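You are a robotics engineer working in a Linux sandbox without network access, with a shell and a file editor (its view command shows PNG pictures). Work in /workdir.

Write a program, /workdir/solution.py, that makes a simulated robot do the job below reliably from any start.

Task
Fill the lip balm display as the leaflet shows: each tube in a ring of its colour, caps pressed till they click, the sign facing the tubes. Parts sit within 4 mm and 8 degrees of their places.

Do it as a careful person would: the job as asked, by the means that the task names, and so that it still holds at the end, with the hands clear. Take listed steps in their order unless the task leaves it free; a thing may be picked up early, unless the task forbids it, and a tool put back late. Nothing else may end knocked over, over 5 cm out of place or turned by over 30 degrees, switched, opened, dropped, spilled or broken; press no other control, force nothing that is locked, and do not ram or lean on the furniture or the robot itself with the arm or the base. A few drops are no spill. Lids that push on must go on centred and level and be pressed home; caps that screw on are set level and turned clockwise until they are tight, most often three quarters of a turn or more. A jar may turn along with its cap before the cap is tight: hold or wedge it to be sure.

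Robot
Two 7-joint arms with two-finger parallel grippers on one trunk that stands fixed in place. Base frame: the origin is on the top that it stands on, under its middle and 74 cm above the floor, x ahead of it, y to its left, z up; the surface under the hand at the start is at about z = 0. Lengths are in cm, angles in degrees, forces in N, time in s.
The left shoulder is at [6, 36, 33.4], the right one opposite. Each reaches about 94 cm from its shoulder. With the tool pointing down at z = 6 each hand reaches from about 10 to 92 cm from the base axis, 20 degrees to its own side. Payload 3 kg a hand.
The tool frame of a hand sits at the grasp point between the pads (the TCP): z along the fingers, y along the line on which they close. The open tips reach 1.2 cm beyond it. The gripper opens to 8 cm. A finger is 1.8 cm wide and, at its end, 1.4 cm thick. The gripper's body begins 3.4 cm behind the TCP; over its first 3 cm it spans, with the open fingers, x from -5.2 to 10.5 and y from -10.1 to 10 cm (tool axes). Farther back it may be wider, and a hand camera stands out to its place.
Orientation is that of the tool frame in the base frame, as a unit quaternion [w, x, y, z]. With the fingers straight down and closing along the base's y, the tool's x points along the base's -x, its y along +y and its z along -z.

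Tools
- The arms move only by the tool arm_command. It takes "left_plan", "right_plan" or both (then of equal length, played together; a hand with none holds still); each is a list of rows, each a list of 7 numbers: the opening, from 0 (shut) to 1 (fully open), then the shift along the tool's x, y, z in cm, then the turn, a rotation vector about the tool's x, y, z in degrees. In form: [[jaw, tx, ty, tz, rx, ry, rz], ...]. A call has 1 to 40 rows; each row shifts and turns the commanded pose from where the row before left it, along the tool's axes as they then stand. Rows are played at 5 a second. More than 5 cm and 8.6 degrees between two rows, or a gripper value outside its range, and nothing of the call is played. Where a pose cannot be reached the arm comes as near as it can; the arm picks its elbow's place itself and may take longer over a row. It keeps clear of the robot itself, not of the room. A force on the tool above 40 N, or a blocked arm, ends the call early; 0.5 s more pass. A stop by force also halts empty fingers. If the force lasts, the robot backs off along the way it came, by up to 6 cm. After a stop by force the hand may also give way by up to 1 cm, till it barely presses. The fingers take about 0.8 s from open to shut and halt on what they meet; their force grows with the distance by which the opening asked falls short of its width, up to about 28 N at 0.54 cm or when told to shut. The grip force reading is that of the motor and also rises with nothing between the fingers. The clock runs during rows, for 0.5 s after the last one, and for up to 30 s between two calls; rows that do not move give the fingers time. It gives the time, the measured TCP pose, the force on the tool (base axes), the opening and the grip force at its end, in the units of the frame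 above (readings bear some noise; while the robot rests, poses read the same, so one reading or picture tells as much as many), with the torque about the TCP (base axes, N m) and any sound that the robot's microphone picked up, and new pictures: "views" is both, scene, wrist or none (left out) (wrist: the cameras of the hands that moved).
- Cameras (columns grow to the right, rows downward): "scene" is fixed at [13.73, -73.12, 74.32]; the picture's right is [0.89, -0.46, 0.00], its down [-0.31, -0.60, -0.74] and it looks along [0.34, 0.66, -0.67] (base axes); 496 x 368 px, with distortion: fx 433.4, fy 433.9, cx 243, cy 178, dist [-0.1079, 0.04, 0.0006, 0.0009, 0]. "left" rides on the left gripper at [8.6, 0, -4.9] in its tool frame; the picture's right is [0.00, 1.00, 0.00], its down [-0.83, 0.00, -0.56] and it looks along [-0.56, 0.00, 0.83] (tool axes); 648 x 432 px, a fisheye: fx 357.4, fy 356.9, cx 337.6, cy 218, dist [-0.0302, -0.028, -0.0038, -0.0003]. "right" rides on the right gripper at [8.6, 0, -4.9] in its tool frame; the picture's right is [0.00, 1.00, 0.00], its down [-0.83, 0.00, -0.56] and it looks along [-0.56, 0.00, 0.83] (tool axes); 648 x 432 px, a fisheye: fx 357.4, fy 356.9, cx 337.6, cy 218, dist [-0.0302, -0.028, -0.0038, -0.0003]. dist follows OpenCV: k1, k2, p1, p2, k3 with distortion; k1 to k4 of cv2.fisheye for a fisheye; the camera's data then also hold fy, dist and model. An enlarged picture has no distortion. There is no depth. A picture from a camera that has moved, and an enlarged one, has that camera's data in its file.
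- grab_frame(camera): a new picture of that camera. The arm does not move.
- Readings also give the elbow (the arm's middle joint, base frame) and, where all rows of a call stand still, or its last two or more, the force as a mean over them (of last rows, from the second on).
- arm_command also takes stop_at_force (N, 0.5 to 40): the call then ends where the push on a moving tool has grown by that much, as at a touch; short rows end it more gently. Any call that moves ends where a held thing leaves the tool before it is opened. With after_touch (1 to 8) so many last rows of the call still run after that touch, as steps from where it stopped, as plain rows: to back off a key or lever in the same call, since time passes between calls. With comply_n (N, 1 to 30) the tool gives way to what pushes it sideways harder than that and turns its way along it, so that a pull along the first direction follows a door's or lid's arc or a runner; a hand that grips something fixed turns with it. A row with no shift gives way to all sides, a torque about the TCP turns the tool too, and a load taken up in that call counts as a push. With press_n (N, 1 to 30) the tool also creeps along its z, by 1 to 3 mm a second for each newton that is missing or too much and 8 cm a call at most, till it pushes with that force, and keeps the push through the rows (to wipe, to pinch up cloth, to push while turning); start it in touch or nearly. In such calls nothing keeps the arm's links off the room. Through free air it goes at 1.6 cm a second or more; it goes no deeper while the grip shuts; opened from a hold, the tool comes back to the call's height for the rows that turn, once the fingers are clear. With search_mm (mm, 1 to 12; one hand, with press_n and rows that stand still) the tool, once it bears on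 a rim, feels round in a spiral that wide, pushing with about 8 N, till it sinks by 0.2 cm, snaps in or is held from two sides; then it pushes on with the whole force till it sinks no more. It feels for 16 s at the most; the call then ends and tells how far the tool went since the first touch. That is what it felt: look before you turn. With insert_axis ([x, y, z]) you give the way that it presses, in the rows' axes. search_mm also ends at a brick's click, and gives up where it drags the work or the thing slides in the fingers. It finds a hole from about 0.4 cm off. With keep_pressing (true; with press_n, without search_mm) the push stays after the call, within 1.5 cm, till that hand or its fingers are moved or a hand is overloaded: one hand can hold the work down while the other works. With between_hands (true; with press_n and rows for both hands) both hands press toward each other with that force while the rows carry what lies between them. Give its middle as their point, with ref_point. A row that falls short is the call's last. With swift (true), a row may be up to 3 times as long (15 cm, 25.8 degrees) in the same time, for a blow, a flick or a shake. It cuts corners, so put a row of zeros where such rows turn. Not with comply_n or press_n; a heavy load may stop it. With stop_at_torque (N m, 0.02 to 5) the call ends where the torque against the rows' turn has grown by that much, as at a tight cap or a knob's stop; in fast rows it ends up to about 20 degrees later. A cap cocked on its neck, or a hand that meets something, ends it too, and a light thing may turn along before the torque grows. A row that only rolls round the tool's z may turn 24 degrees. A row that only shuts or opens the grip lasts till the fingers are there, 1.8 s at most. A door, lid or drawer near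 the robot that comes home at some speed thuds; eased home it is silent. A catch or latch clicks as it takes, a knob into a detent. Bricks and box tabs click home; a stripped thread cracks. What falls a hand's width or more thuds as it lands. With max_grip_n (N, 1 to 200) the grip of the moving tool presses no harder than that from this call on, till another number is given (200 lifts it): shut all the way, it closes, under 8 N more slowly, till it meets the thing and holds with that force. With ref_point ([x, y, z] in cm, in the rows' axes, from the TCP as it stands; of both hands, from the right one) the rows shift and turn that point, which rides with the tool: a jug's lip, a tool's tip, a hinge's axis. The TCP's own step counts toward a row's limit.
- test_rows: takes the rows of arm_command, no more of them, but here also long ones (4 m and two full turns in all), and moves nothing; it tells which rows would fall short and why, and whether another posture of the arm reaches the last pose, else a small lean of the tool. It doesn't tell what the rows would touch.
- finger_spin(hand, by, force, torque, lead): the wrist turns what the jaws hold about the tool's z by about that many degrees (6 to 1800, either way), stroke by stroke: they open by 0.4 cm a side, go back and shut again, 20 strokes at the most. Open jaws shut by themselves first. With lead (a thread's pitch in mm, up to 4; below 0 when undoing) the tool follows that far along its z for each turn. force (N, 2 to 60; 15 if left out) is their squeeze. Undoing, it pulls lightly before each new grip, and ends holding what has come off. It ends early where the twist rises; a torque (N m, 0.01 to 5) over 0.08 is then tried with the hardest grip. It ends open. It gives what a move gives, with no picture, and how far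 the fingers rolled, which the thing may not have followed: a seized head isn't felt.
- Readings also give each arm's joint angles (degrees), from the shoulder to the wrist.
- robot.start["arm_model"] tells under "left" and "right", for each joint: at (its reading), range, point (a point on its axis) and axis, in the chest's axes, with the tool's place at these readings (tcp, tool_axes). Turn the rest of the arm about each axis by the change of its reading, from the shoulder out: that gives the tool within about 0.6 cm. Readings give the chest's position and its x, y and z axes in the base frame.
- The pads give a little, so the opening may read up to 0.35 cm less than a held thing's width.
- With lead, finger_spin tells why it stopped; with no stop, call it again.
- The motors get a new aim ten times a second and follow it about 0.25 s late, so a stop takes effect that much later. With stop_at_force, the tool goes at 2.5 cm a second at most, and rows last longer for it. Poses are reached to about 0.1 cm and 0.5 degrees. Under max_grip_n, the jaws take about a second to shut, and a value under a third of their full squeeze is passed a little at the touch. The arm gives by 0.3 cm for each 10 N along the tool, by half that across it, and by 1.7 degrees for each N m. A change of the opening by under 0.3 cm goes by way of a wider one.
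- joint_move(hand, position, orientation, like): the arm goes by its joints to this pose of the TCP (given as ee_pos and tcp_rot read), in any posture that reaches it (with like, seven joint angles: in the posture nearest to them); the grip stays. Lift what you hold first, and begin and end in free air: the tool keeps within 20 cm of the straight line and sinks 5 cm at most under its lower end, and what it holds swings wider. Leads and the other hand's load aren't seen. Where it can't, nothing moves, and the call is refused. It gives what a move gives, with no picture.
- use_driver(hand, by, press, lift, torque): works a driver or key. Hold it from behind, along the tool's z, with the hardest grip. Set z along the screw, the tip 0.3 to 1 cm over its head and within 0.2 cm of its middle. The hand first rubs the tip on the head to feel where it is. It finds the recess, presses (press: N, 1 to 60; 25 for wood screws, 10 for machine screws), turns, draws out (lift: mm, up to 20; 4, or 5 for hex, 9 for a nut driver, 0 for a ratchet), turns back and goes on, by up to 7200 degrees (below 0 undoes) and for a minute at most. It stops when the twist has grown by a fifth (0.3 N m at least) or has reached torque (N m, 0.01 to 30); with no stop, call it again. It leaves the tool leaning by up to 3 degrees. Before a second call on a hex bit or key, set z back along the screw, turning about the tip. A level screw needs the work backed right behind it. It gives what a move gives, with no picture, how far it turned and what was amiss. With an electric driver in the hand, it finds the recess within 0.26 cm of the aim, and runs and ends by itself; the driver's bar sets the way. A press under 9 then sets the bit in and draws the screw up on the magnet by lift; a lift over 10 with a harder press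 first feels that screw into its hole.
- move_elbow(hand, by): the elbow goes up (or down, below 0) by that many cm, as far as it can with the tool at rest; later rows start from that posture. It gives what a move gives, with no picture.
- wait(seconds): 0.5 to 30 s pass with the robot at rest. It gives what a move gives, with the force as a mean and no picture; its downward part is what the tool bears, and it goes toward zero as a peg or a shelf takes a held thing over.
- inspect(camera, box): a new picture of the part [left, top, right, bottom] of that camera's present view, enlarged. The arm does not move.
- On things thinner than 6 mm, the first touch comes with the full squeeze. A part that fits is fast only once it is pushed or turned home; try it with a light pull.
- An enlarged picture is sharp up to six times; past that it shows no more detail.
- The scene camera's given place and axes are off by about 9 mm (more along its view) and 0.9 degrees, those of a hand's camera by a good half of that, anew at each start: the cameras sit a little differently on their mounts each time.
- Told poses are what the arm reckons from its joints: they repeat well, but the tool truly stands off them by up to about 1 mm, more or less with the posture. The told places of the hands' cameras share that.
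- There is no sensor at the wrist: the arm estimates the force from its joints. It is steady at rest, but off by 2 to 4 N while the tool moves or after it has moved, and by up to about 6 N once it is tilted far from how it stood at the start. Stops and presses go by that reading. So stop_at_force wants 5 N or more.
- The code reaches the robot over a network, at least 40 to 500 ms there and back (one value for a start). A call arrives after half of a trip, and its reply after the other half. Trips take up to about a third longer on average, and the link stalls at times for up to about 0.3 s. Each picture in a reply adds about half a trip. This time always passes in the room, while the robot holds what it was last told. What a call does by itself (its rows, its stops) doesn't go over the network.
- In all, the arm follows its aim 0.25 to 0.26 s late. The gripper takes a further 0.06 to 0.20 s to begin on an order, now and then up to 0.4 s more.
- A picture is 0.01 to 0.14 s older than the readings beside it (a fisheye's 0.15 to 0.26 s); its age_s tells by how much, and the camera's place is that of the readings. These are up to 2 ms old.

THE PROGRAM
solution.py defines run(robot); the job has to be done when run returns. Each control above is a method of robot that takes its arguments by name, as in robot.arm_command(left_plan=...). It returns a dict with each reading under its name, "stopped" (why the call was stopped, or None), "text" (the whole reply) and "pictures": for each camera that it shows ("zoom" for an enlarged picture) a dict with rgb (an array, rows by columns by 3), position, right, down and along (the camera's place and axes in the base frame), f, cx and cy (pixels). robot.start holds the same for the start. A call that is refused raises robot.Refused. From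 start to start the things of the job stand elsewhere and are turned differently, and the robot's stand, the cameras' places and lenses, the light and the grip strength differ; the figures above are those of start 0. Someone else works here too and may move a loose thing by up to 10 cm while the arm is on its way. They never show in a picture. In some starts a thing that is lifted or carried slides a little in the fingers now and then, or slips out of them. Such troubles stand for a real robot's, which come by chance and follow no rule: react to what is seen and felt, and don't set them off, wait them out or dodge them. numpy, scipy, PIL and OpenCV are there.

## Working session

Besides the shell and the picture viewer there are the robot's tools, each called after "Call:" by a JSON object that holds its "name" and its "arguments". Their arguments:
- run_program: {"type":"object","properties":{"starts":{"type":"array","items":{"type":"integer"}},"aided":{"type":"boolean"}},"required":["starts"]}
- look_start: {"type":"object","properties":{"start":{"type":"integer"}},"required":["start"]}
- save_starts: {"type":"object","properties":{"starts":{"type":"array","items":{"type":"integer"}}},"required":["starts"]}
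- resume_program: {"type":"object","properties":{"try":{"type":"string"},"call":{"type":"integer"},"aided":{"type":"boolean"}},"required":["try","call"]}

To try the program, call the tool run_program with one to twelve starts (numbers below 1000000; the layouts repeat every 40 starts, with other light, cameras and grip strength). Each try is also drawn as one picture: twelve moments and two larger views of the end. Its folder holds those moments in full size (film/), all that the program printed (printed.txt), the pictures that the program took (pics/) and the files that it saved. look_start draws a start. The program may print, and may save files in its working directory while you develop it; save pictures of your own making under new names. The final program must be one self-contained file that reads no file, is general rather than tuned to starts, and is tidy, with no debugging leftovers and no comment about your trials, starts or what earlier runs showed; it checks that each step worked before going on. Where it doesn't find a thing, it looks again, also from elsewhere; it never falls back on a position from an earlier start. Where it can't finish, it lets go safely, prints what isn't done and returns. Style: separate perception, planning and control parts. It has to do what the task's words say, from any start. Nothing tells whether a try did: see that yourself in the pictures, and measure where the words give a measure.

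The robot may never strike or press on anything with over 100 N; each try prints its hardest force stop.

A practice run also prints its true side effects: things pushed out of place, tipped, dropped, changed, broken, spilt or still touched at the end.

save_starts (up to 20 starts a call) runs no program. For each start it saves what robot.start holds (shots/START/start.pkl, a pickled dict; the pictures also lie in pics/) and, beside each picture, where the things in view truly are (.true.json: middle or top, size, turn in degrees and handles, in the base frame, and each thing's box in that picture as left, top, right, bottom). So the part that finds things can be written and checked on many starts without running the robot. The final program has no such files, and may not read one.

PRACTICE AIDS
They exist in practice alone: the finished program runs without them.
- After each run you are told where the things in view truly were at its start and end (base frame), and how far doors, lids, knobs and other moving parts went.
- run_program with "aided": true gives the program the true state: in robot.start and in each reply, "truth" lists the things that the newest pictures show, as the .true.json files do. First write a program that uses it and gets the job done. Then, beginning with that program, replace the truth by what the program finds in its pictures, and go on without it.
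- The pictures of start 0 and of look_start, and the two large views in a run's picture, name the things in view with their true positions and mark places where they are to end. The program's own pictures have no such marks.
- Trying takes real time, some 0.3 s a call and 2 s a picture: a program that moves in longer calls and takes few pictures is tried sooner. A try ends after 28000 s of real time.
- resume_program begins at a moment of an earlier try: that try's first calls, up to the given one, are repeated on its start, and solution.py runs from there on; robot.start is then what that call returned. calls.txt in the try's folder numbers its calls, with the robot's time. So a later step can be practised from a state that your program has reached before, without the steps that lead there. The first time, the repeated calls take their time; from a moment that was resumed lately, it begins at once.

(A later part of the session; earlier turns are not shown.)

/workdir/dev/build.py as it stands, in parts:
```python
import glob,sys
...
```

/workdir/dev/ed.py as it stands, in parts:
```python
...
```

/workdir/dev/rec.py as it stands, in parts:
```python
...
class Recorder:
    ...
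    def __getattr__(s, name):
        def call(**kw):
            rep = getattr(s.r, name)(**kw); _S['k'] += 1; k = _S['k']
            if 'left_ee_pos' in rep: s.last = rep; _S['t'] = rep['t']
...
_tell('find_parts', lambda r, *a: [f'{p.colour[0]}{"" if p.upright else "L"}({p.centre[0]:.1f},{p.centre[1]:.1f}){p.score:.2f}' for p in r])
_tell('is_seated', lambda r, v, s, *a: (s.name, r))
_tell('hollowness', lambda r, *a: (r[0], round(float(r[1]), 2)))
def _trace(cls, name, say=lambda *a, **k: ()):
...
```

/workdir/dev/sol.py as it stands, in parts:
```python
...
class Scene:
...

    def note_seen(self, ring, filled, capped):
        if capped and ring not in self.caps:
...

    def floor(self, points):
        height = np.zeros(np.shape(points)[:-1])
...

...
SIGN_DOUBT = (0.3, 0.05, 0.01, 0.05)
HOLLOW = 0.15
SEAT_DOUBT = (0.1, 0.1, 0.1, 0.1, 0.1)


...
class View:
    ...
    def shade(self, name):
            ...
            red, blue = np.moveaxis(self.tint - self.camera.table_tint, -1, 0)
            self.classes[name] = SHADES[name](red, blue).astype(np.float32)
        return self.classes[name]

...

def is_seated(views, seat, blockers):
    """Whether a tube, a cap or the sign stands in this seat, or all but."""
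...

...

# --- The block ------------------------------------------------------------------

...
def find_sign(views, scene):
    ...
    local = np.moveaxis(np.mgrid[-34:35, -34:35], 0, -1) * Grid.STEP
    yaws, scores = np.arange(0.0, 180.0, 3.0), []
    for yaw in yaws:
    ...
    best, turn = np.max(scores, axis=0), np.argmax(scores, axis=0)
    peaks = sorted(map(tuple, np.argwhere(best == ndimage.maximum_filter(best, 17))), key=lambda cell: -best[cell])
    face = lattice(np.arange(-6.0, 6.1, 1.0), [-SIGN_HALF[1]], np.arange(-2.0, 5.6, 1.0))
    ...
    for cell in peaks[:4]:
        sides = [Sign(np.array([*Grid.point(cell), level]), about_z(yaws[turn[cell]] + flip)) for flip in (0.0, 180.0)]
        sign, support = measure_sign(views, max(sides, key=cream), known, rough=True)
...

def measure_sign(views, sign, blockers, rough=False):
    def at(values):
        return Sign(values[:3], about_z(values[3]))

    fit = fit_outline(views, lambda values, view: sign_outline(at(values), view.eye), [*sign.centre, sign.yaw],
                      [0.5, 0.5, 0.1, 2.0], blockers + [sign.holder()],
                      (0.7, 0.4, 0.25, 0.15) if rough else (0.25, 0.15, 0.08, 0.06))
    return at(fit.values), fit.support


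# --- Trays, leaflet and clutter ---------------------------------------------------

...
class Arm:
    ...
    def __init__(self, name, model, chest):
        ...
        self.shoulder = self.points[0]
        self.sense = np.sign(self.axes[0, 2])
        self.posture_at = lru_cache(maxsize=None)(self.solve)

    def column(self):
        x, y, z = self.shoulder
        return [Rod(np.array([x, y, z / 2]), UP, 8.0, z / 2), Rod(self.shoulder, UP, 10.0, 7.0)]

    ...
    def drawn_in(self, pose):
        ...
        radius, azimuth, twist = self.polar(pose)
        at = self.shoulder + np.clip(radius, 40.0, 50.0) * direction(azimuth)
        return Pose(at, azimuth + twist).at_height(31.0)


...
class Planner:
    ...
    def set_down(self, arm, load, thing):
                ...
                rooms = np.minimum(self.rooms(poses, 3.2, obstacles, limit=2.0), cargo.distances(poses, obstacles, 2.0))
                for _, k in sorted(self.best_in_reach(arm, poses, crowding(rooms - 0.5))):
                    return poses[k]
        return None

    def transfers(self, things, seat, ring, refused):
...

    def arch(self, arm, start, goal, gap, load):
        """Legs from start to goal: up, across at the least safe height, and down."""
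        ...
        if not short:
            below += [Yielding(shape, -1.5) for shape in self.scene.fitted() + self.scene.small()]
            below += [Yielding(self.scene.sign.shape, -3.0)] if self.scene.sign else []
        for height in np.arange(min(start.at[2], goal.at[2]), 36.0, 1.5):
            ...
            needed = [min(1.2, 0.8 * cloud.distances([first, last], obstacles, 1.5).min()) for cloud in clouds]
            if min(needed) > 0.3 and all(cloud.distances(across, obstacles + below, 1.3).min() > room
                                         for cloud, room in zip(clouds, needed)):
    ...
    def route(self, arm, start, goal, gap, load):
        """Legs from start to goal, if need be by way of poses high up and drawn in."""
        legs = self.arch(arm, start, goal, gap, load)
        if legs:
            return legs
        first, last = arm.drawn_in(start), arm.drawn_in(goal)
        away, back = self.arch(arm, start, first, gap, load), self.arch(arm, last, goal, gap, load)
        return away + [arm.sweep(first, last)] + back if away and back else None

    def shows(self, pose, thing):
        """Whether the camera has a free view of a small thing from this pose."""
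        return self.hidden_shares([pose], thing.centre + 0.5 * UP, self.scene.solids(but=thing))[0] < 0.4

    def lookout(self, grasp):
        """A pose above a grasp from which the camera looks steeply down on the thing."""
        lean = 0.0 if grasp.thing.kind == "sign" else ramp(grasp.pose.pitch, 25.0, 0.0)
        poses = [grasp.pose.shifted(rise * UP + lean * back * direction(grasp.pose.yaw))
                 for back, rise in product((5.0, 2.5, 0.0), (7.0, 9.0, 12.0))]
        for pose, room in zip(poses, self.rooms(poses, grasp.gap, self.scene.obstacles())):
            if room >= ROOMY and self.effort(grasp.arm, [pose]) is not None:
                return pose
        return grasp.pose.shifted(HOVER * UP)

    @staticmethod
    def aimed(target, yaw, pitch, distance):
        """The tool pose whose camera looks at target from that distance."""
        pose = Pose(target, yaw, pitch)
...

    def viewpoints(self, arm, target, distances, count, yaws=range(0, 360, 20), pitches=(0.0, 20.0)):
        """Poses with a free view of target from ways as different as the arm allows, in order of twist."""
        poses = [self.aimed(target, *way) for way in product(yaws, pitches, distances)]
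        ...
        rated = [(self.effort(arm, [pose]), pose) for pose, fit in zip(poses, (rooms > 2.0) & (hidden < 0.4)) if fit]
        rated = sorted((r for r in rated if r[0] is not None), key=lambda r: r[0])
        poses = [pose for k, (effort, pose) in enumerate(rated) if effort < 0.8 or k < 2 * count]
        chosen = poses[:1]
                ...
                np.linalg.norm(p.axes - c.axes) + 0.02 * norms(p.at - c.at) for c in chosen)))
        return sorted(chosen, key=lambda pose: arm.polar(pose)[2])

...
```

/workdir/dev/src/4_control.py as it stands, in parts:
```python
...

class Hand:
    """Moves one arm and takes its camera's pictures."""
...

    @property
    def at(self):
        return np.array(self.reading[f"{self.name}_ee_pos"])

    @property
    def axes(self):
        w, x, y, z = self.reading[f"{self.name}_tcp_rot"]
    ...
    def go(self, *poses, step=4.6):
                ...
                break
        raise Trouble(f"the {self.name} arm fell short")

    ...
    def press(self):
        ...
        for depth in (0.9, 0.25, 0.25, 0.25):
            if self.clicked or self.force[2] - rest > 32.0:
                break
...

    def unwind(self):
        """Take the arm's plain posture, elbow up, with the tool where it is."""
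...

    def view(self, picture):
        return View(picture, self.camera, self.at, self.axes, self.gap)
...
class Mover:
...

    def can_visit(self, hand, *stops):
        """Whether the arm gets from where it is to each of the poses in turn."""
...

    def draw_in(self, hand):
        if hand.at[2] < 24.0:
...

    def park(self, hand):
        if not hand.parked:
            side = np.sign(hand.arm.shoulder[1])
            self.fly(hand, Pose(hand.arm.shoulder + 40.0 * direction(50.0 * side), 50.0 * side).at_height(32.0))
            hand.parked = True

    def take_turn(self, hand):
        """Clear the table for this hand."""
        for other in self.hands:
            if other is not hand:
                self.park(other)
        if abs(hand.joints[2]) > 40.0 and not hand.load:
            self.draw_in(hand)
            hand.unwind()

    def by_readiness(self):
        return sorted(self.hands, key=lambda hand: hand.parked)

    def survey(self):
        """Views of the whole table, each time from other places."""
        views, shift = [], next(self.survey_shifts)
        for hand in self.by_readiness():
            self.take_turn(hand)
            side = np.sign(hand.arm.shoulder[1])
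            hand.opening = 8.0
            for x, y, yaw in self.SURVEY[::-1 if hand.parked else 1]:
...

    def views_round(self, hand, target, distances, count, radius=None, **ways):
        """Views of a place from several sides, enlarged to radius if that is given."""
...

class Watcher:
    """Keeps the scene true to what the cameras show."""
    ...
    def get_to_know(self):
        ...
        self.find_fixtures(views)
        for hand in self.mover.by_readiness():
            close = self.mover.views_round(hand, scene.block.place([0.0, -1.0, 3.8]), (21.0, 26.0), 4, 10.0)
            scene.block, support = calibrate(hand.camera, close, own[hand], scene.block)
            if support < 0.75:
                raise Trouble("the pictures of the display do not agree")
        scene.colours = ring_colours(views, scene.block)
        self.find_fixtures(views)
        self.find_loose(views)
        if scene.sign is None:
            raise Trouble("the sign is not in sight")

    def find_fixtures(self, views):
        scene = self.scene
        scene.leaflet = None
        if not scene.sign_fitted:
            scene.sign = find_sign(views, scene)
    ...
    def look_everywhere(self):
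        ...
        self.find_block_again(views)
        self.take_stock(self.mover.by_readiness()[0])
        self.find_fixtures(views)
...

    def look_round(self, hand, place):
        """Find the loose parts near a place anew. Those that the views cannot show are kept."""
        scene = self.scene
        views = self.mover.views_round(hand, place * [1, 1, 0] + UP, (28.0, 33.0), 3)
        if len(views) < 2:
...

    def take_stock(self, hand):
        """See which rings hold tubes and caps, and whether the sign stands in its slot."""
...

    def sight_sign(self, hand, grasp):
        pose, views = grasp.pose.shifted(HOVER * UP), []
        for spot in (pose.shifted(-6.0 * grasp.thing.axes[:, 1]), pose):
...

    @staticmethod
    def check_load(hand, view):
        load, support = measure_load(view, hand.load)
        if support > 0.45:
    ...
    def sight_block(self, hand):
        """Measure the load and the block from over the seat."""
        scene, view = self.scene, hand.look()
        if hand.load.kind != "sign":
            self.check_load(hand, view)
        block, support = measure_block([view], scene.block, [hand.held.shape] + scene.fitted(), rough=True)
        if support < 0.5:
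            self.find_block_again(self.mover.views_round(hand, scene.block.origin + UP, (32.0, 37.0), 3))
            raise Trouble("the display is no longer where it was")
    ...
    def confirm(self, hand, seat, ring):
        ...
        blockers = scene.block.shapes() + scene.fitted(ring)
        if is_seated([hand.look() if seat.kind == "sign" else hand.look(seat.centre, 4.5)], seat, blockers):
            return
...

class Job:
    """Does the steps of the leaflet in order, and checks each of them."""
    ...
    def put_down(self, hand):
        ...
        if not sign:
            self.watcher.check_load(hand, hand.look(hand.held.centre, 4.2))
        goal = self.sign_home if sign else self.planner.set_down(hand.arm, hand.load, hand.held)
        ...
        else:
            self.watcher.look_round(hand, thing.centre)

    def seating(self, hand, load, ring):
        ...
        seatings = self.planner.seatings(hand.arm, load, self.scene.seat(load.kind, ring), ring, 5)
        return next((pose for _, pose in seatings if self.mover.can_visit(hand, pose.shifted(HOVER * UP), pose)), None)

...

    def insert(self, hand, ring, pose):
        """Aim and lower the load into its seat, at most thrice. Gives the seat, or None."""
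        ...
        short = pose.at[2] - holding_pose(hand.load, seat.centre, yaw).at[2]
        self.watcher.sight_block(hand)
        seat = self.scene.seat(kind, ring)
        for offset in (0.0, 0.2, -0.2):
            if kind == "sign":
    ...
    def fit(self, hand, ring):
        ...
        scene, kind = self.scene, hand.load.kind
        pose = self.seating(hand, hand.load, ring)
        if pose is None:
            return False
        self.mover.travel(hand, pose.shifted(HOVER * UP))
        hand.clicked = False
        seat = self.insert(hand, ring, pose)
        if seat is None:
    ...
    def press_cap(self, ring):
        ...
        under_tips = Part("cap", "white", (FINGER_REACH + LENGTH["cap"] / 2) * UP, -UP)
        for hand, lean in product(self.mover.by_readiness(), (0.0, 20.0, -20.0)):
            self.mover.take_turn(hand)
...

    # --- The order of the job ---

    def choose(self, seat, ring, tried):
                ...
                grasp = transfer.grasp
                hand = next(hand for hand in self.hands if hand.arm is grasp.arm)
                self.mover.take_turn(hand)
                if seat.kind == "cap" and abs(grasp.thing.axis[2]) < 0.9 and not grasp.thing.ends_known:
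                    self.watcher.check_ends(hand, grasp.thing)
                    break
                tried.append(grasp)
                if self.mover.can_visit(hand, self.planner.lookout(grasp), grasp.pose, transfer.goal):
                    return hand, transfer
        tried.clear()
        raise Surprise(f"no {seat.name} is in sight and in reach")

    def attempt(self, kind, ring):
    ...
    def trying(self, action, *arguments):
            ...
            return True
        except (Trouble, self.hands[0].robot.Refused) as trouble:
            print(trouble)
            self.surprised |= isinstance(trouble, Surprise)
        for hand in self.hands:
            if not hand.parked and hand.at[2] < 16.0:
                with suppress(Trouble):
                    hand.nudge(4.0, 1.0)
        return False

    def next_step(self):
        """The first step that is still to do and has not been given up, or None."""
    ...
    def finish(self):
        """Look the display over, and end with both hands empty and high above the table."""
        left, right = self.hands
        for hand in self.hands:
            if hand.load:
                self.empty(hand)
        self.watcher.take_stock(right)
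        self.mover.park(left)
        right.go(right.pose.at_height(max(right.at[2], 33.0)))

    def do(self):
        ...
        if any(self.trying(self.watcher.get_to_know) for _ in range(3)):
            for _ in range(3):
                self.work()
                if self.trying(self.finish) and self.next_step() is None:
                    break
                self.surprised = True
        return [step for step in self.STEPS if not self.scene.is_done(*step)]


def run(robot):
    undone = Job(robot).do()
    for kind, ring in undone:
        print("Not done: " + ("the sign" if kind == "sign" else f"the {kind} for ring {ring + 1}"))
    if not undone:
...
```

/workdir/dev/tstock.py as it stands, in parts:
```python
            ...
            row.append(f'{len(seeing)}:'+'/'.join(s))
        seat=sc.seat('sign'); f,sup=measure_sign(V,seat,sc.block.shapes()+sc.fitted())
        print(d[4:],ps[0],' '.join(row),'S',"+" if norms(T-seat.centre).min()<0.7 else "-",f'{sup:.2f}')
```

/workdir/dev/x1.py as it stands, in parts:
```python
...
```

View /workdir/dev/v.png

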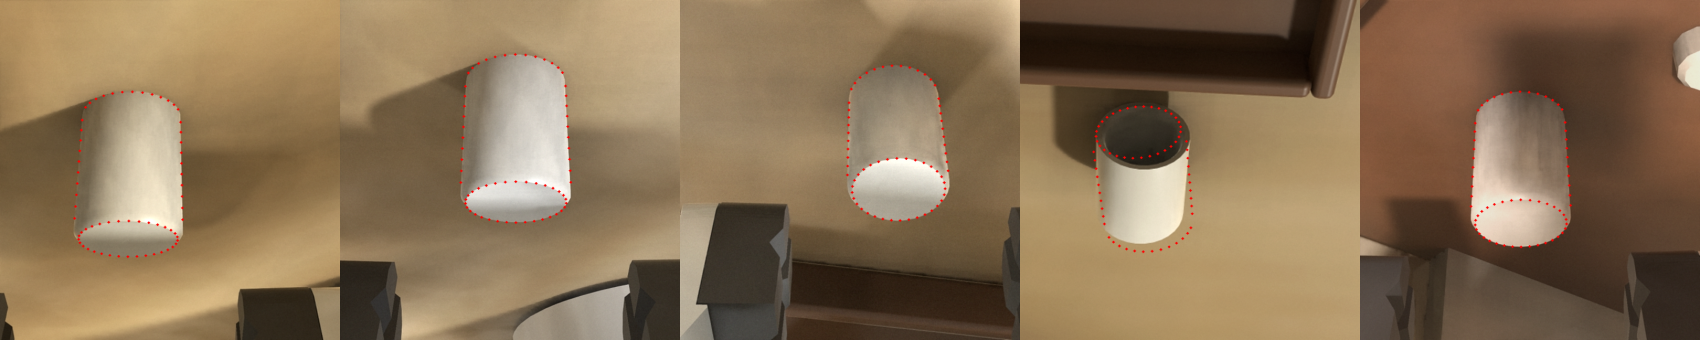

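```bash
cd /workdir/dev && cat > e2.py <<'EOF'
from ed import *
# ---- perception
sub(P,'HOLLOW = 0.15\nSEAT_DOUBT = (0.1, 0.1, 0.1, 0.1, 0.1)\n','SEAT_DOUBT = (0.1, 0.1, 0.1, 0.1, 0.1)\n')
sub(P,'''SHADES[name](red, blue).astype(np.float32)
        return self.classes[name]''','''(255.0 * SHADES[name](red, blue) + 0.5).astype(np.uint8)
        return self.classes[name] * np.float32(1.0 / 255.0)''')
cut(P,'def is_seated(','# --- The block','''def height_in_seat(views, seat, blockers):
    """How far over this seat a tube, a cap or the sign stands, or None where it is not there."""
    if seat.kind == "sign":
        found, support = measure_sign(views, seat, blockers)
    else:
        found, support = max((measure_part(views, replace(seat, centre=seat.centre + rise * UP), blockers, SEAT_DOUBT)
                              for rise in (0.0, CLICK_TRAVEL)), key=lambda result: result[1])
    offset = found.centre - seat.centre
    enough = 0.55 if len(views) == 1 and seat.kind != "sign" else 0.42
    return offset[2] if support > enough and norms(offset[:2]) < 0.45 else None


def closed_end(view, cap):
    """A vote, from -1 to 1, that the cap's closed end lies along its axis and not against it.

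    A closed end is evenly lit; the wall inside an open end runs from light to dark.
    """
    end = np.sign((view.eye - cap.centre) @ cap.axis)
    middle = cap.centre + end * cap.axis * LENGTH["cap"] / 2
    across = np.linalg.svd(cap.axis[None])[2][1:]
    disc = np.vstack([circle(middle, *across, radius, 24)[0] for radius in np.linspace(0.125, 0.5, 4)])
    scale = view.focal[0] / norms(view.eye - middle)
    light = np.log(cv2.GaussianBlur(view.picture["rgb"].astype(np.float32).mean(-1), (0, 0), 0.035 * scale) + 8.0)
    slope = np.percentile(view.sample(np.hypot(*np.gradient(light)), disc), 40) * scale
    return end * (1.0 - 2.0 * ramp(slope, 0.2, 0.6))


''')
cut(P,'def measure_sign(','# --- Trays','''def measure_sign(views, sign, blockers, rough=False):
    """Refine a standing sign. It may lean a little in its slot; it is given as if upright."""
    def outline(values, view):
        return sign_outline(Sign(values[:3], about_z(values[3]) @ turned([values[4], 0.0, 0.0])), view.eye)

    fit = fit_outline(views, outline, [*sign.centre, sign.yaw, 0.0], [0.5, 0.5, 0.1, 2.0, 2.0],
                      blockers + [sign.holder()], (0.7, 0.4, 0.25, 0.15) if rough else (0.4, 0.25, 0.15, 0.1))
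    return Sign(fit.values[:3], about_z(fit.values[3])), fit.support


''')
# ---- geometry
cut(G,'    def note_seen(','    def floor(','''    def note_seen(self, ring, filled, cap_height):
        capped = cap_height is not None
        for rings, there in ((self.tubes, filled), (self.caps, capped),
                             (self.unpressed, capped and cap_height > 0.6 * CLICK_TRAVEL)):
            (rings.add if there else rings.discard)(ring)

''')
# ---- planning
sub(L,'''        at = self.shoulder + np.clip(radius, 40.0, 50.0) * direction(azimuth)
        return Pose(at, azimuth + twist).at_height(31.0)
''','''        azimuth = self.side * max(self.side * azimuth, -45.0)
        at = self.shoulder + np.clip(radius, 40.0, 50.0) * direction(azimuth)
        return Pose(at, azimuth + twist).at_height(31.0)

    def aside(self):
        """A pose out of the other arm's way."""
        return Pose(self.shoulder + 40.0 * direction(50.0 * self.side), 50.0 * self.side).at_height(32.0)
''')
sub(L,'''        self.sense = np.sign(self.axes[0, 2])
''','''        self.side, self.sense = np.sign(self.shoulder[1]), np.sign(self.axes[0, 2])
''')
sub(L,'''                for _, k in sorted(self.best_in_reach(arm, poses, crowding(rooms - 0.5))):
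                    return poses[k]
        return None
''','''                costs = crowding(rooms - 0.5)
                if abs(lean) > 45.0 or abs(load.axis[1]) > 0.8:
                    costs += [self.righting_cost(load.moved(p.axes, p.at), obstacles) if np.isfinite(cost) else 0.0
                              for p, cost in zip(poses, costs)]
                for _, k in sorted(self.best_in_reach(arm, poses, costs)):
                    return poses[k]
        return None

    def righting_cost(self, part, obstacles):
        """How hard it will be to take a lying part so that it can be stood up."""
        pose = Pose(part.centre + 0.9 * UP, heading(part.axis), 45.0)
        efforts = [self.effort(arm, [pose, pose.shifted(HOVER * UP)]) for arm in self.arms]
        effort = min((effort for effort in efforts if effort is not None), default=np.inf)
        return min(effort + crowding(self.rooms([pose], 3.2, obstacles))[0], 6.0)
''')
cut(L,'    def shows(self','    @staticmethod\n    def aimed','''    def shows(self, pose, thing):
        """Whether the camera has a small thing in its picture from this pose, with nothing before it."""
        framed = angle_between((thing.centre - pose.at) @ pose.axes - LENS, SIGHT) < 29.0
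        return framed and self.hidden_shares([pose], thing.centre + 0.5 * UP, self.scene.solids(but=thing))[0] < 0.4

    def lookout(self, grasp):
        """A pose above a grasp from which the camera looks steeply down on the thing, or None."""
        if grasp.thing.kind == "sign":
            return grasp.pose.shifted(HOVER * UP)
        lean = ramp(grasp.pose.pitch, 25.0, 0.0)
        poses = [grasp.pose.shifted(rise * UP + lean * back * direction(grasp.pose.yaw))
                 for back, rise in product((5.0, 2.5, 0.0), (7.0, 9.0, 12.0))]
        rooms = self.rooms(poses, grasp.gap, self.scene.obstacles())
        return next((pose for pose, room in zip(poses, rooms) if room >= ROOMY and self.shows(pose, grasp.thing)
                     and self.effort(grasp.arm, [pose]) is not None), None)

''')
sub(L,'from ways as different as the arm allows, in order of twist.','; each as unlike those before it as the arm allows.'.replace('; ',', '))
sub(L,'"""Poses with a free view of target , each','"""Poses with a free view of target, each')
sub(L,'''        return sorted(chosen, key=lambda pose: arm.polar(pose)[2])''','''        return chosen''')
sub(L,'''if effort < 0.8 or k < 2 * count]''','''if effort < 0.8 or k < count]''')
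sub(L,'''    @property
    def rise(self):''','''    @property
    def above(self):
        return self.pose.shifted(self.rise * UP)

    @property
    def rise(self):''')
# ---- control
sub(C,'''class Hand:''','''class Stuck(Trouble):
    """An arm did not get where it was sent."""


class Hand:''')
sub(C,'raise Trouble(f"the {self.name} arm fell short")','raise Stuck(f"the {self.name} arm fell short")')
sub(C,'self.force[2] - rest > 32.0','self.force[2] - rest > 26.0')
cut(C,'    def unwind(self):','    def view(self','''    def swing(self, pose):
        """Go by the joints to a pose high up, in the arm's plain posture with the elbow up."""
        joints, (x, y, z, w) = self.arm.posture(pose), Rotation.from_matrix(pose.axes).as_quat().tolist()
        if joints is not None:
            with suppress(self.robot.Refused):
                self.reading = self.robot.joint_move(hand=self.name, position=pose.at.tolist(),
                                                     orientation=[w, x, y, z], like=joints.tolist())

''')
cut(C,'    def can_visit(','    def draw_in(','''    def can_visit(self, hand, *visits):
        """Whether the arm gets from where it is through each visit: a list of poses that begins in the open."""
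        poses = [hand.pose]
        for visit in visits:
            legs = self.planner.route(hand.arm, poses[-1], visit[0], 3.0, hand.load)
            if legs is None:
                return False
            poses += [pose for leg in legs for pose in leg[(len(leg) - 1) % 4::4]] + visit[1:]
        return hand.reaches(poses[1:])

''')
cut(C,'    def park(self','    def by_readiness','''    def park(self, hand):
        if not hand.parked:
            self.fly(hand, hand.arm.aside())
            hand.parked = True

    def back_off(self, hand, stuck):
        """Get a hand clear of the things after a trouble, and a stuck arm into its plain posture."""
        with suppress(Trouble):
            if hand.at[2] < 16.0:
                hand.nudge(4.0, 1.0)
            if stuck:
                hand.nudge(max(26.0 - hand.at[2], 0.0), 2.0)
                if hand.at[2] > 20.0:
                    hand.swing(hand.arm.drawn_in(hand.pose))

    def take_turn(self, hand):
        """Clear the table for this hand."""
        for other in self.hands:
            if other is not hand:
                self.park(other)
        if abs(hand.joints[2]) > 40.0 and not hand.load:
            self.draw_in(hand)
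            hand.swing(hand.pose)

''')
sub(C,'''            side = np.sign(hand.arm.shoulder[1])
            hand.opening = 8.0''','''            side, hand.opening = hand.arm.side, 8.0''')
cut(C,'    def views_round(','class Watcher','''    def views_round(self, target, distances, count, radius=None, hand=None, **ways):
        """Views of a place from several sides, enlarged to radius if that is given.

        They are taken by the given hand, else by whichever hand gets there.
        """
        views = []
        for hand in [hand] if hand else self.by_readiness():
            for pose in self.planner.viewpoints(hand.arm, target, distances, count + 4, **ways):
                if len(views) < count:
                    self.take_turn(hand)
                    if self.can_visit(hand, [pose]):
                        self.travel(hand, pose)
                        views.append(hand.look(target, radius) if radius else hand.look())
            if len(views) > 1:
                break
        return views


''')
sub(C,'views_round(hand, scene.block.place([0.0, -1.0, 3.8]), (21.0, 26.0), 4, 10.0)','views_round(scene.block.place([0.0, -1.0, 3.8]), (21.0, 26.0), 4, 10.0, hand)')
sub(C,'self.take_stock(self.mover.by_readiness()[0])','self.take_stock()')
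sub(C,'def look_round(self, hand, place)','def look_round(self, place)')
sub(C,'views_round(hand, place * [1, 1, 0]','views_round(place * [1, 1, 0]')
cut(C,'    def take_stock(','    def sight_sign(','''    def take_stock(self):
        """See which rings hold tubes and caps, how far these are on, and whether the sign stands in its slot."""
        scene = self.scene
        views = self.mover.views_round(scene.block.place([0.0, -1.0, 6.5]), (27.0, 31.0), 3, 11.0)
        self.find_block_again(views)
        for ring in range(len(RINGS)):
            blockers = scene.large() + scene.fitted(ring)
            seeing = [view for view in views if view.sees(scene.seat("cap", ring).centre[None], blockers)[0]]
            if seeing:
                tube, cap = (height_in_seat(seeing, scene.seat(kind, ring), blockers) for kind in ("tube", "cap"))
                scene.note_seen(ring, tube is not None or cap is not None, cap)
        scene.sign_fitted = height_in_seat(views, scene.seat("sign"), scene.block.shapes() + scene.fitted()) is not None
        if scene.sign_fitted:
            scene.sign = scene.seat("sign")

    def lose(self, part):
        self.scene.loose.remove(part)
        self.look_round(part.centre)
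        raise Trouble(f"the {part.name} is no longer as it was seen")

    def check_ends(self, cap):
        """Look at a cap's ends from close by, to tell the closed one from the open one."""
        yaws = heading(cap.axis) + np.add.outer([0.0, 180.0], [0.0, 25.0, -25.0, 45.0, -45.0]).ravel()
        ways = {} if abs(cap.axis[2]) > 0.9 else dict(yaws=yaws, pitches=(-15.0, 0.0))
        votes = []
        for view in self.mover.views_round(cap.centre, (16.0, 20.0), 2 if ways else 3, 3.0, **ways):
            seen, support = measure_part([view], cap, self.scene.solids(but=cap), PART_DOUBT, rough=True)
            if support > 0.3:
                votes.append(closed_end(view, seen))
        if not votes:
            self.lose(cap)
        cap.axis, cap.ends_known = cap.axis * (1.0 if sum(votes) > 0 else -1.0), True

    def sight_part(self, hand, grasp):
        """Measure a part on the way down to it, or first from the side if it is hidden from above."""
        scene, mover, planner, known = self.scene, self.mover, self.mover.planner, grasp.thing
        lookout, blockers = planner.lookout(grasp), scene.solids(but=known)
        if lookout:
            mover.travel(hand, lookout)
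            views = [hand.look()]
        else:
            views = mover.views_round(known.centre, (18.0, 24.0), 2, 9.0, hand)
        part, support = measure_part(views, known, blockers, PART_DOUBT, rough=True)
        if views and support < 0.35:
            self.lose(known)
        strangers = [new for new in find_parts(views, scene, known.centre, 11.0)
                     if new.score > 0.6 and all(old.shape.distance(new.centre) > 1.0 for old in scene.loose)]
        if strangers and planner.rooms([grasp.pose], grasp.gap, [new.shape for new in strangers])[0] < TIGHT:
            self.look_round(known.centre)
            raise Trouble(f"something has been put beside the {known.name}")
        mover.travel(hand, grasp.following(part).shifted(grasp.rise * UP))
        if planner.shows(hand.pose, known):
            close = hand.look(part.centre, LENGTH[part.kind] / 2 + 1.5)
            part, support = measure_part([close], part, blockers, PART_DOUBT, rough=not views)
            if support < 0.45:
                self.lose(known)
            if known.kind == "cap" and not known.ends_known and closed_end(close, part) < 0.0:
                self.check_ends(known)
                raise Trouble("the cap's top was in doubt")
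        return part

''')
sub(C,'''        pose, views = grasp.pose.shifted(HOVER * UP), []''','''        pose, views = self.mover.planner.lookout(grasp), []''')
sub(C,'''    def check_load(hand, view):
        load, support''','''    def check_load(hand, view=None):
        load, support''')
sub(C,'measure_load(view, hand.load)','measure_load(view or hand.look(hand.held.centre, 4.2), hand.load)')
sub(C,'''        """Measure the load and the block from over the seat."""
        scene, view = self.scene, hand.look()
        if hand.load.kind != "sign":
            self.check_load(hand, view)
''','''        """Measure the load and the block from over the seat."""
        scene, view = self.scene, hand.look()
        if hand.load.kind != "sign":
            self.check_load(hand)
''')
sub(C,'views_round(hand, scene.block.origin + UP, (32.0, 37.0), 3))','views_round(scene.block.origin + UP, (32.0, 37.0), 3, hand=hand))')
cut(C,'        if is_seated([hand.look()','class Job','''        view = hand.look() if seat.kind == "sign" else hand.look(seat.centre, 4.5)
        if height_in_seat([view], seat, blockers) is None:
            views = self.mover.views_round(seat.centre + UP, (24.0, 29.0), 2, 8.0)
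            if height_in_seat(views, seat, blockers) is None:
                raise Surprise(f"the {seat.name} is not in its place")


''')
sub(C,'self.watcher.check_load(hand, hand.look(hand.held.centre, 4.2))','self.watcher.check_load(hand)')
sub(C,'self.watcher.look_round(hand, thing.centre)','self.watcher.look_round(thing.centre)')
sub(C,'''        return next((pose for _, pose in seatings if self.mover.can_visit(hand, pose.shifted(HOVER * UP), pose)), None)''',
'''        return next((pose for _, pose in seatings if self.mover.can_visit(hand, [pose.shifted(HOVER * UP), pose])), None)''')
sub(C,'''        self.watcher.sight_block(hand)
        seat = self.scene.seat(kind, ring)
''','')
sub(C,'''        pose = self.seating(hand, hand.load, ring)
        if pose is None:
            return False
        self.mover.travel(hand, pose.shifted(HOVER * UP))
        hand.clicked = False
''','''        for _ in range(3):
            pose = self.seating(hand, hand.load, ring)
            if pose is None:
                return False
            self.mover.travel(hand, pose.shifted(HOVER * UP))
            planned = hand.load
            self.watcher.sight_block(hand)
            if norms(hand.load.foot - planned.foot) < 0.5 and angle_between(hand.load.axis, planned.axis) < 6.0:
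                break
        pose = replace(pose, at=pose.at + scene.seat(kind, ring).centre - aim)
        hand.clicked = False
''')
sub(C,'''            planned = hand.load
''','''            planned, aim = hand.load, scene.seat(kind, ring).centre
''')
sub(C,'''        pose = replace(pose, at=pose.at + scene.seat(kind, ring).centre - aim)
        hand.clicked = False
        seat = self.insert(hand, ring, pose)''','''        hand.clicked = False
        seat = self.insert(hand, ring, pose.yaw, (pose.at + pose.axes @ planned.centre - aim)[2])''')
cut(C,'    def insert(self','        for offset in (0.0','''    def insert(self, hand, ring, yaw, short):
        """Aim and lower the load to so far short of its seat, at most thrice. Gives the seat, or None."""
        kind = hand.load.kind
        seat = self.scene.seat(kind, ring)
''')
cut(C,'        for hand, lean in product(self.mover.by_readiness()','    # --- The order','''        for hand in self.mover.by_readiness():
            self.mover.take_turn(hand)
            pose = self.seating(hand, under_tips, ring)
            if pose:
                hand.opening, hand.clicked = 0.0, False
                self.mover.travel(hand, pose.shifted(3.0 * UP))
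                hand.lower(pose.shifted(-0.3 * UP), 7.0)
                hand.press()
                hand.nudge(4.0, 1.0)
                if not hand.clicked:
                    raise Surprise("the cap did not click")
                return self.scene.unpressed.discard(ring)
        raise Trouble("the cap cannot be pressed")

''')
sub(C,'self.watcher.check_ends(hand, grasp.thing)','self.watcher.check_ends(grasp.thing)')
sub(C,'''                hand = next(hand for hand in self.hands if hand.arm is grasp.arm)
                self.mover.take_turn(hand)
''','')
sub(C,'''                tried.append(grasp)
                if self.mover.can_visit(hand, self.planner.lookout(grasp), grasp.pose, transfer.goal):
                    return hand, transfer''','''                tried.append(grasp)
                hand = next(hand for hand in self.hands if hand.arm is grasp.arm)
                self.mover.take_turn(hand)
                visit = [self.planner.lookout(grasp) or grasp.above, grasp.above, grasp.pose, grasp.above]
                if self.mover.can_visit(hand, visit, [transfer.goal.shifted(4.0 * UP), transfer.goal]):
                    return hand, transfer''')
cut(C,'''        except (Trouble, self.hands[0]''','''    def next_step''','''        except (Trouble, self.hands[0].robot.Refused) as trouble:
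            print(trouble)
            self.surprised |= isinstance(trouble, Surprise)
            for hand in self.hands:
                if not hand.parked:
                    self.mover.back_off(hand, isinstance(trouble, Stuck))
            return False

''')
sub(C,'''        self.watcher.take_stock(right)
        self.mover.park(left)
        right.go(right.pose.at_height(max(right.at[2], 33.0)))''','''        self.watcher.take_stock()
        self.mover.take_turn(right)
        self.mover.fly(right, Pose(np.array([45.0, -15.0, 36.0]), 0.0))''')
sub(C,'''        left, right = self.hands
        for hand in self.hands:
            if hand.load:
                self.empty(hand)''','''        _, right = self.hands
        for hand in self.hands:
            if hand.load:
                self.empty(hand)''')
s=open('rec.py').read()
s=s.replace("_tell('is_seated', lambda r, v, s, *a: (s.name, r))","_tell('height_in_seat', lambda r, v, s, *a: (s.name, r if r is None else round(float(r), 2)))").replace("_tell('hollowness', lambda r, *a: (r[0], round(float(r[1]), 2)))","_tell('closed_end', lambda r, *a: (round(float(r), 2),))")
open('rec.py','w').write(s)
EOF
python e2.py && python build.py rec.py x1.py && sed -i 's/f,sup=measure_sign(V,seat/f,sup=measure_sign(V,seat/' tstock.py && OMP_NUM_THREADS=1 python tstock.py 014_start{80,82,105,110,117} | awk '{print $1,$2,$(NF-1),$NF}' | tr '\n' ';'; OMP_NUM_THREADS=1 python t89.py; grep -n "def fit" -A32 src/4_control.py
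```

```text
start80 114 + 0.58;start80 129 + 0.54;start80 144 + 0.64;start82 82 - 0.16;start82 97 - 0.12;start82 112 - 0.15;start105 138 + 0.88;start105 153 + 0.55;start105 168 + 0.87;start110 107 + 0.85;start110 122 + 0.87;start110 137 + 0.93;start117 99 + 0.81;100
1.0 0.9244236946105957 148
1.0 1.7995903491973877 173
['orange', 'purple', 'purple', 'orange', 'green', 'orange', 'green'] 2.0628838539123535 196
[40.24 27.52  6.57] 4.092236280441284 338
4.690085411071777 338
14 10.376830101013184 338
10.959257364273071 338
545:    def fit(self, hand, ring):
546-        """Put the load in its seat and let go. Tells whether that could be done."""
547-        scene, kind = self.scene, hand.load.kind
548-        for _ in range(3):
549-            pose = self.seating(hand, hand.load, ring)
550-            if pose is None:
551-                return False
552-            self.mover.travel(hand, pose.shifted(HOVER * UP))
553-            planned, aim = hand.load, scene.seat(kind, ring).centre
554-            self.watcher.sight_block(hand)
555-            if norms(hand.load.foot - planned.foot) < 0.5 and angle_between(hand.load.axis, planned.axis) < 6.0:
556-                break
557-        hand.clicked = False
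558-        seat = self.insert(hand, ring, pose.yaw, (pose.at + pose.axes @ planned.centre - aim)[2])
559-        if seat is None:
560-            if kind == "sign":
561-                raise Trouble("the sign does not go into its slot")
562-            return False
563-        if kind == "cap":
564-            hand.press()
565-        hand.let_go()
566-        scene.note_fitted(kind, ring, hand.clicked)
567-        hand.go(hand.pose.shifted(5.0 * UP), step=1.5)
568-        self.watcher.confirm(hand, seat, ring)
569-        return True
570-
571-    def press_cap(self, ring):
572-        """Press a cap that sits loosely on its tube with the shut fingertips."""
573-        under_tips = Part("cap", "white", (FINGER_REACH + LENGTH["cap"] / 2) * UP, -UP)
574-        for hand in self.mover.by_readiness():
575-            self.mover.take_turn(hand)
576-            pose = self.seating(hand, under_tips, ring)
577-            if pose:
```

```bash
cd /workdir/dev && cat > e3.py <<'EOF'
from ed import *
sub(C,'''        scene.sign_fitted = height_in_seat(views, scene.seat("sign"), scene.block.shapes() + scene.fitted()) is not None
        if scene.sign_fitted:
            scene.sign = scene.seat("sign")
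''','''        if scene.sign_fitted or scene.sign is None:
            seat = scene.seat("sign")
            scene.sign_fitted = height_in_seat(views, seat, scene.block.shapes() + scene.fitted()) is not None
            scene.sign = seat if scene.sign_fitted else None
''')
cut(P,'''    yaws, scores = np.arange(0.0, 180.0, 3.0), []''','''    peaks = sorted''','''    best, turn = np.full(Grid.SHAPE, -1.0), np.zeros(Grid.SHAPE)
    for yaw in np.arange(0.0, 180.0, 3.0):
        along, across = np.moveaxis(np.abs(local @ about_z(yaw)[:2, :2]), -1, 0)
        kernel = ramp(across, 0.4, 0.15) * np.select([along < SIGN_HALF[0], along < SIGN_HALF[0] + 1.5], [1.0, -1.0])
        aligned = (edges * np.exp(-2j * np.radians(yaw))).real.astype(np.float32)
        score = cv2.filter2D(aligned, -1, kernel / kernel.clip(0).sum(), borderType=cv2.BORDER_CONSTANT)
        best, turn = np.maximum(best, score), np.where(score > best, yaw, turn)
''')
sub(P,'about_z(yaws[turn[cell]] + flip)','about_z(turn[cell] + flip)')
s=open('rec.py').read()
s=s.replace("rep = getattr(s.r, name)(**kw);","assert _S['k'] < _S.get('limit', 720), 'dev limit'\n            rep = getattr(s.r, name)(**kw);")
open('rec.py','w').write(s)
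EOF
python e3.py && python build.py rec.py x1.py && OMP_NUM_THREADS=1 python t89.py | tail -2; OMP_NUM_THREADS=1 python tplan.py 2 4 5 25 13; cat > t5.py <<'EOF'
from tplan import *
sc=scene(13); pl=Planner(arms,sc); cap=[p for p in sc.loose if abs(p.centre[0]-16)<.2][0]
seat=sc.seat('cap',6)
for t in pl.transfers([cap],seat,6,lambda t:False):
    g=t.grasp; lo=pl.lookout(g); print(g.arm.name,g.pose.yaw,g.pose.pitch,lo and lo.at, pl.route(g.arm,g.arm.aside(),lo or g.above,3.,None) is not None, pl.route(g.arm,g.above,t.goal.shifted(4*UP),3.,None) is not None)
for a in arms: print(len(pl.viewpoints(a,cap.centre,(18.,24.),6)))
EOF
python t5.py; rm -f ../runs/00*/p*.pkl ../runs/01[0-2]_*/p*.pkl
```

```text
14 10.030545473098755 303
10.592423439025879 303
2 [c6 l[34.1  5.9]p0>0 c3.9] [c6 r[48. -2.]p45>-33 c0.0] Sl0c2.3 4s
4 r5 l6 [c5 r[18.6 32.6]p45>0 c9.2] [c5 l[22.  2.]p45>-33 c0.1] Sl0c1.4 10s
5 [c5 r[50. 23.]p0>0 c2.8] [c5 l[22.  0.]p45>-33 c0.5] [c6 r[41.8 37.1]p-35>-35 c7.8] Sl0c0.9 7s
25 l5 r5 [c6 r[23.1 20.5]p45>-33 c3.5] Sr0c0.7 6s
13 l5 [c5 r[16.  31.3]p50>50 c8.0] [c6 r[34.9 34.9]p-20>-20 c9.0] Sl0c1.9 12s
{10.0: 1, 0.0: 51, 20.0: 3, -10.0: 7, -20.0: 6, 30.0: 2}
right 350.0 50.0 None False False
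0
0
```

```bash
cd /workdir/dev && cat > t6.py <<'EOF'
from rp import *
d='014_start93'; arms=arms_of(d); a=arms[0]; print(a.points, a.axes)
ims=[]
for n in range(12):
    v=pic(d,n,pic(d,25).state['cams'])
    p=v.project(np.array([[6,36,10.]]))[0]
    if 40<p[0]<610 and 0<p[1]<432 and len(ims)<2:
        im=bright(v.picture['rgb']); 
        for s in a.column(): im=overlay(v,s.skin(2.0),im=im,r=0.7)
        ims.append(im); print(n,v.hand)
im=cv2.imread(sorted(glob.glob(f'/workdir/runs/{d}/film/*'))[3])[...,::-1]; ims.append(np.ascontiguousarray(im))
sheet(ims,3,480)
EOF
python t6.py
```

```text
[[ 6.   36.01 33.39]
 [ 6.   36.01 33.39]
 [ 2.81 36.32 64.83]
 [10.62 33.78 65.65]
 [43.45 23.6  46.64]
 [43.45 23.6  46.64]
 [51.89 21.06 35.95]] [[ 0.    0.   -1.  ]
 [ 0.1   1.    0.  ]
 [ 0.1  -0.01 -0.99]
 [ 0.31  0.95  0.02]
 [-0.72  0.22  0.66]
 [ 0.29  0.96  0.  ]
 [-0.    0.    1.  ]]
2 left
```

View /workdir/dev/v.png

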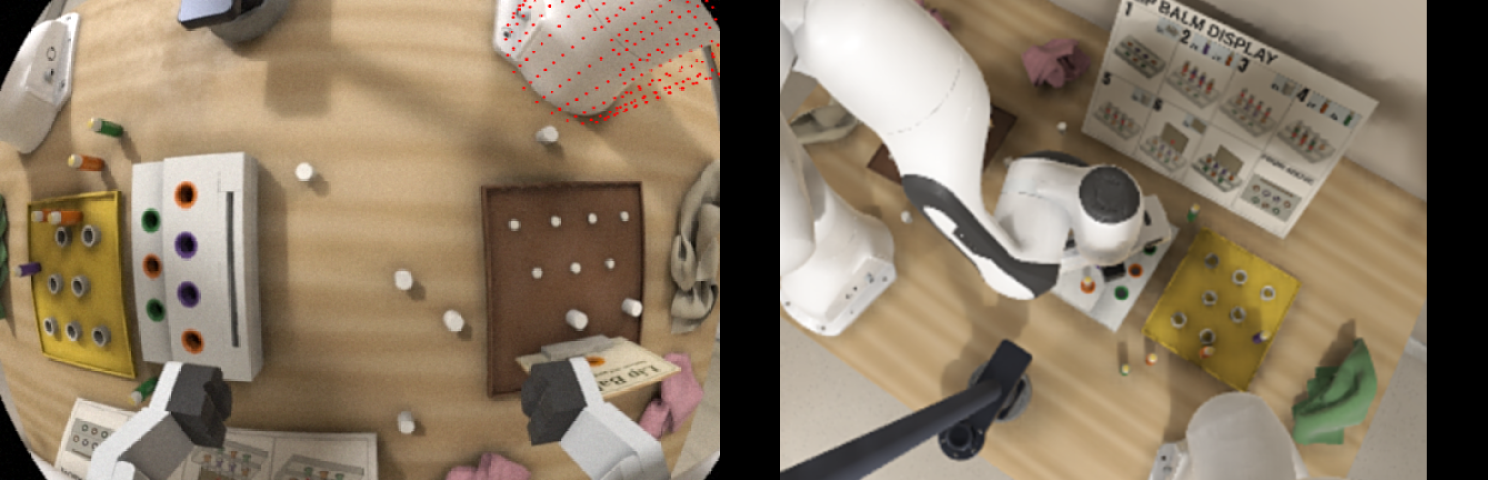

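```bash
cd /workdir/dev && cat > e4.py <<'EOF'
from ed import *
sub(L,'def arch(self, arm, start, goal, gap, load):','def arch(self, arm, start, goal, gap, load, berth):')
sub(L,'''Yielding(shape, -1.5) for''','''Yielding(shape, -berth) for''')
sub(L,'''Yielding(self.scene.sign.shape, -3.0)''','''Yielding(self.scene.sign.shape, -2.0 * berth)''')
cut(L,'''        legs = self.arch(arm, start, goal, gap, load)
        if legs:''','    def shows(','''        first, last = arm.drawn_in(start), arm.drawn_in(goal)
        for berth in (1.5, 0.0):
            legs = self.arch(arm, start, goal, gap, load, berth)
            if legs:
                return legs
            away, back = (self.arch(arm, *ends, gap, load, berth) for ends in ((start, first), (last, goal)))
            if away and back:
                return away + [arm.sweep(first, last)] + back
        return None

''')
sub(L,'pitches=(0.0, 20.0)):','pitches=(0.0, 20.0, -20.0)):')
sub(L,'''        rated = sorted((r for r in rated if r[0] is not None), key=lambda r: r[0])
''','''        rated = sorted(((effort + (pose.pitch < -18.0), pose) for effort, pose in rated if effort is not None),
                       key=lambda pair: pair[0])
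''')
EOF
python e4.py && python t5.py
```

```text
right 350.0 50.0 None False False
0
6
```

```bash
cd /workdir/dev && cat >> t5.py <<'EOF'
print(g.above.at, g.pose.at)
ob=sc.obstacles()
for z in (0,2,4,6,8,10):
    q=g.above.shifted(z*UP); print(z,[[(type(s).__name__,np.round(s.centre),round(float(c.distances([q],[s],1.5)[0]),2)) for s in ob if c.distances([q],[s],1.5)[0]<1.5] for c in hand_clouds(3.0)])
last=g.above.shifted(4*UP); sw=g.arm.sweep(g.arm.drawn_in(last),last)
print([(p.at.round(0).tolist(),round(p.pitch),round(float(hand_clouds(3.0)[1].distances([p],ob,3)[0]),1)) for p in sw])
EOF
python t5.py | tail -8
```

```text
[16.2 31.3  4.4] [16.2 31.3  2.2]
0 [[('Rod', array([ 6., 36., 17.]), 1.4), ('Yielding', array([16., 31.,  1.]), 1.05)], [('Rod', array([ 6., 36., 17.]), 0.28)]]
2 [[('Rod', array([ 6., 36., 17.]), 1.4)], [('Rod', array([ 6., 36., 17.]), 0.28)]]
4 [[('Rod', array([ 6., 36., 17.]), 1.4)], [('Rod', array([ 6., 36., 17.]), 0.28)]]
6 [[('Rod', array([ 6., 36., 17.]), 1.4)], [('Rod', array([ 6., 36., 17.]), 0.28)]]
8 [[('Rod', array([ 6., 36., 17.]), 1.4)], [('Rod', array([ 6., 36., 17.]), 0.28), ('Rod', array([ 6., 36., 33.]), 0.43)]]
10 [[('Rod', array([ 6., 36., 17.]), 1.4)], [('Rod', array([ 6., 36., 17.]), 0.28), ('Rod', array([ 6., 36., 33.]), -0.65)]]
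[([40.0, 2.0, 29.0], 3, 3.0), ([39.0, 4.0, 28.0], 7, 3.0), ([38.0, 7.0, 26.0], 10, 3.0), ([36.0, 9.0, 25.0], 13, 3.0), ([35.0, 12.0, 23.0], 17, 3.0), ([33.0, 14.0, 22.0], 20, 3.0), ([32.0, 16.0, 20.0], 23, 3.0), ([30.0, 18.0, 19.0], 27, 3.0), ([28.0, 20.0, 17.0], 30, 3.0), ([26.0, 22.0, 16.0], 33, 3.0), ([24.0, 24.0, 14.0], 37, 3.0), ([22.0, 26.0, 13.0], 40, 3.0), ([20.0, 28.0, 11.0], 43, 3.0), ([18.0, 30.0, 10.0], 47, 2.1), ([16.0, 31.0, 8.0], 50, 0.3)]
```

```bash
cd /workdir/dev && cat > e5.py <<'EOF'
from ed import *
sub(L,'''        return [Rod(np.array([x, y, z / 2]), UP, 8.0, z / 2), Rod(self.shoulder, UP, 10.0, 7.0)]''',
'''        return [Rod(np.array([x, y, 3.0]), UP, 8.0, 3.0), Rod(np.array([x, y, z / 2]), UP, 7.2, z / 2),
                Rod(self.shoulder, UP, 10.0, 7.0)]''')
sub(L,'if min(needed) > 0.3 and','if min(needed) > (0.3 if berth else 0.18) and')
EOF
python e5.py && python t5.py | head -5; python build.py rec.py x1.py
```

```text
right 0.0 50.0 None True True
right 350.0 50.0 None True True
0
6
[16.2 31.3  4.4] [16.2 31.3  2.2]
```

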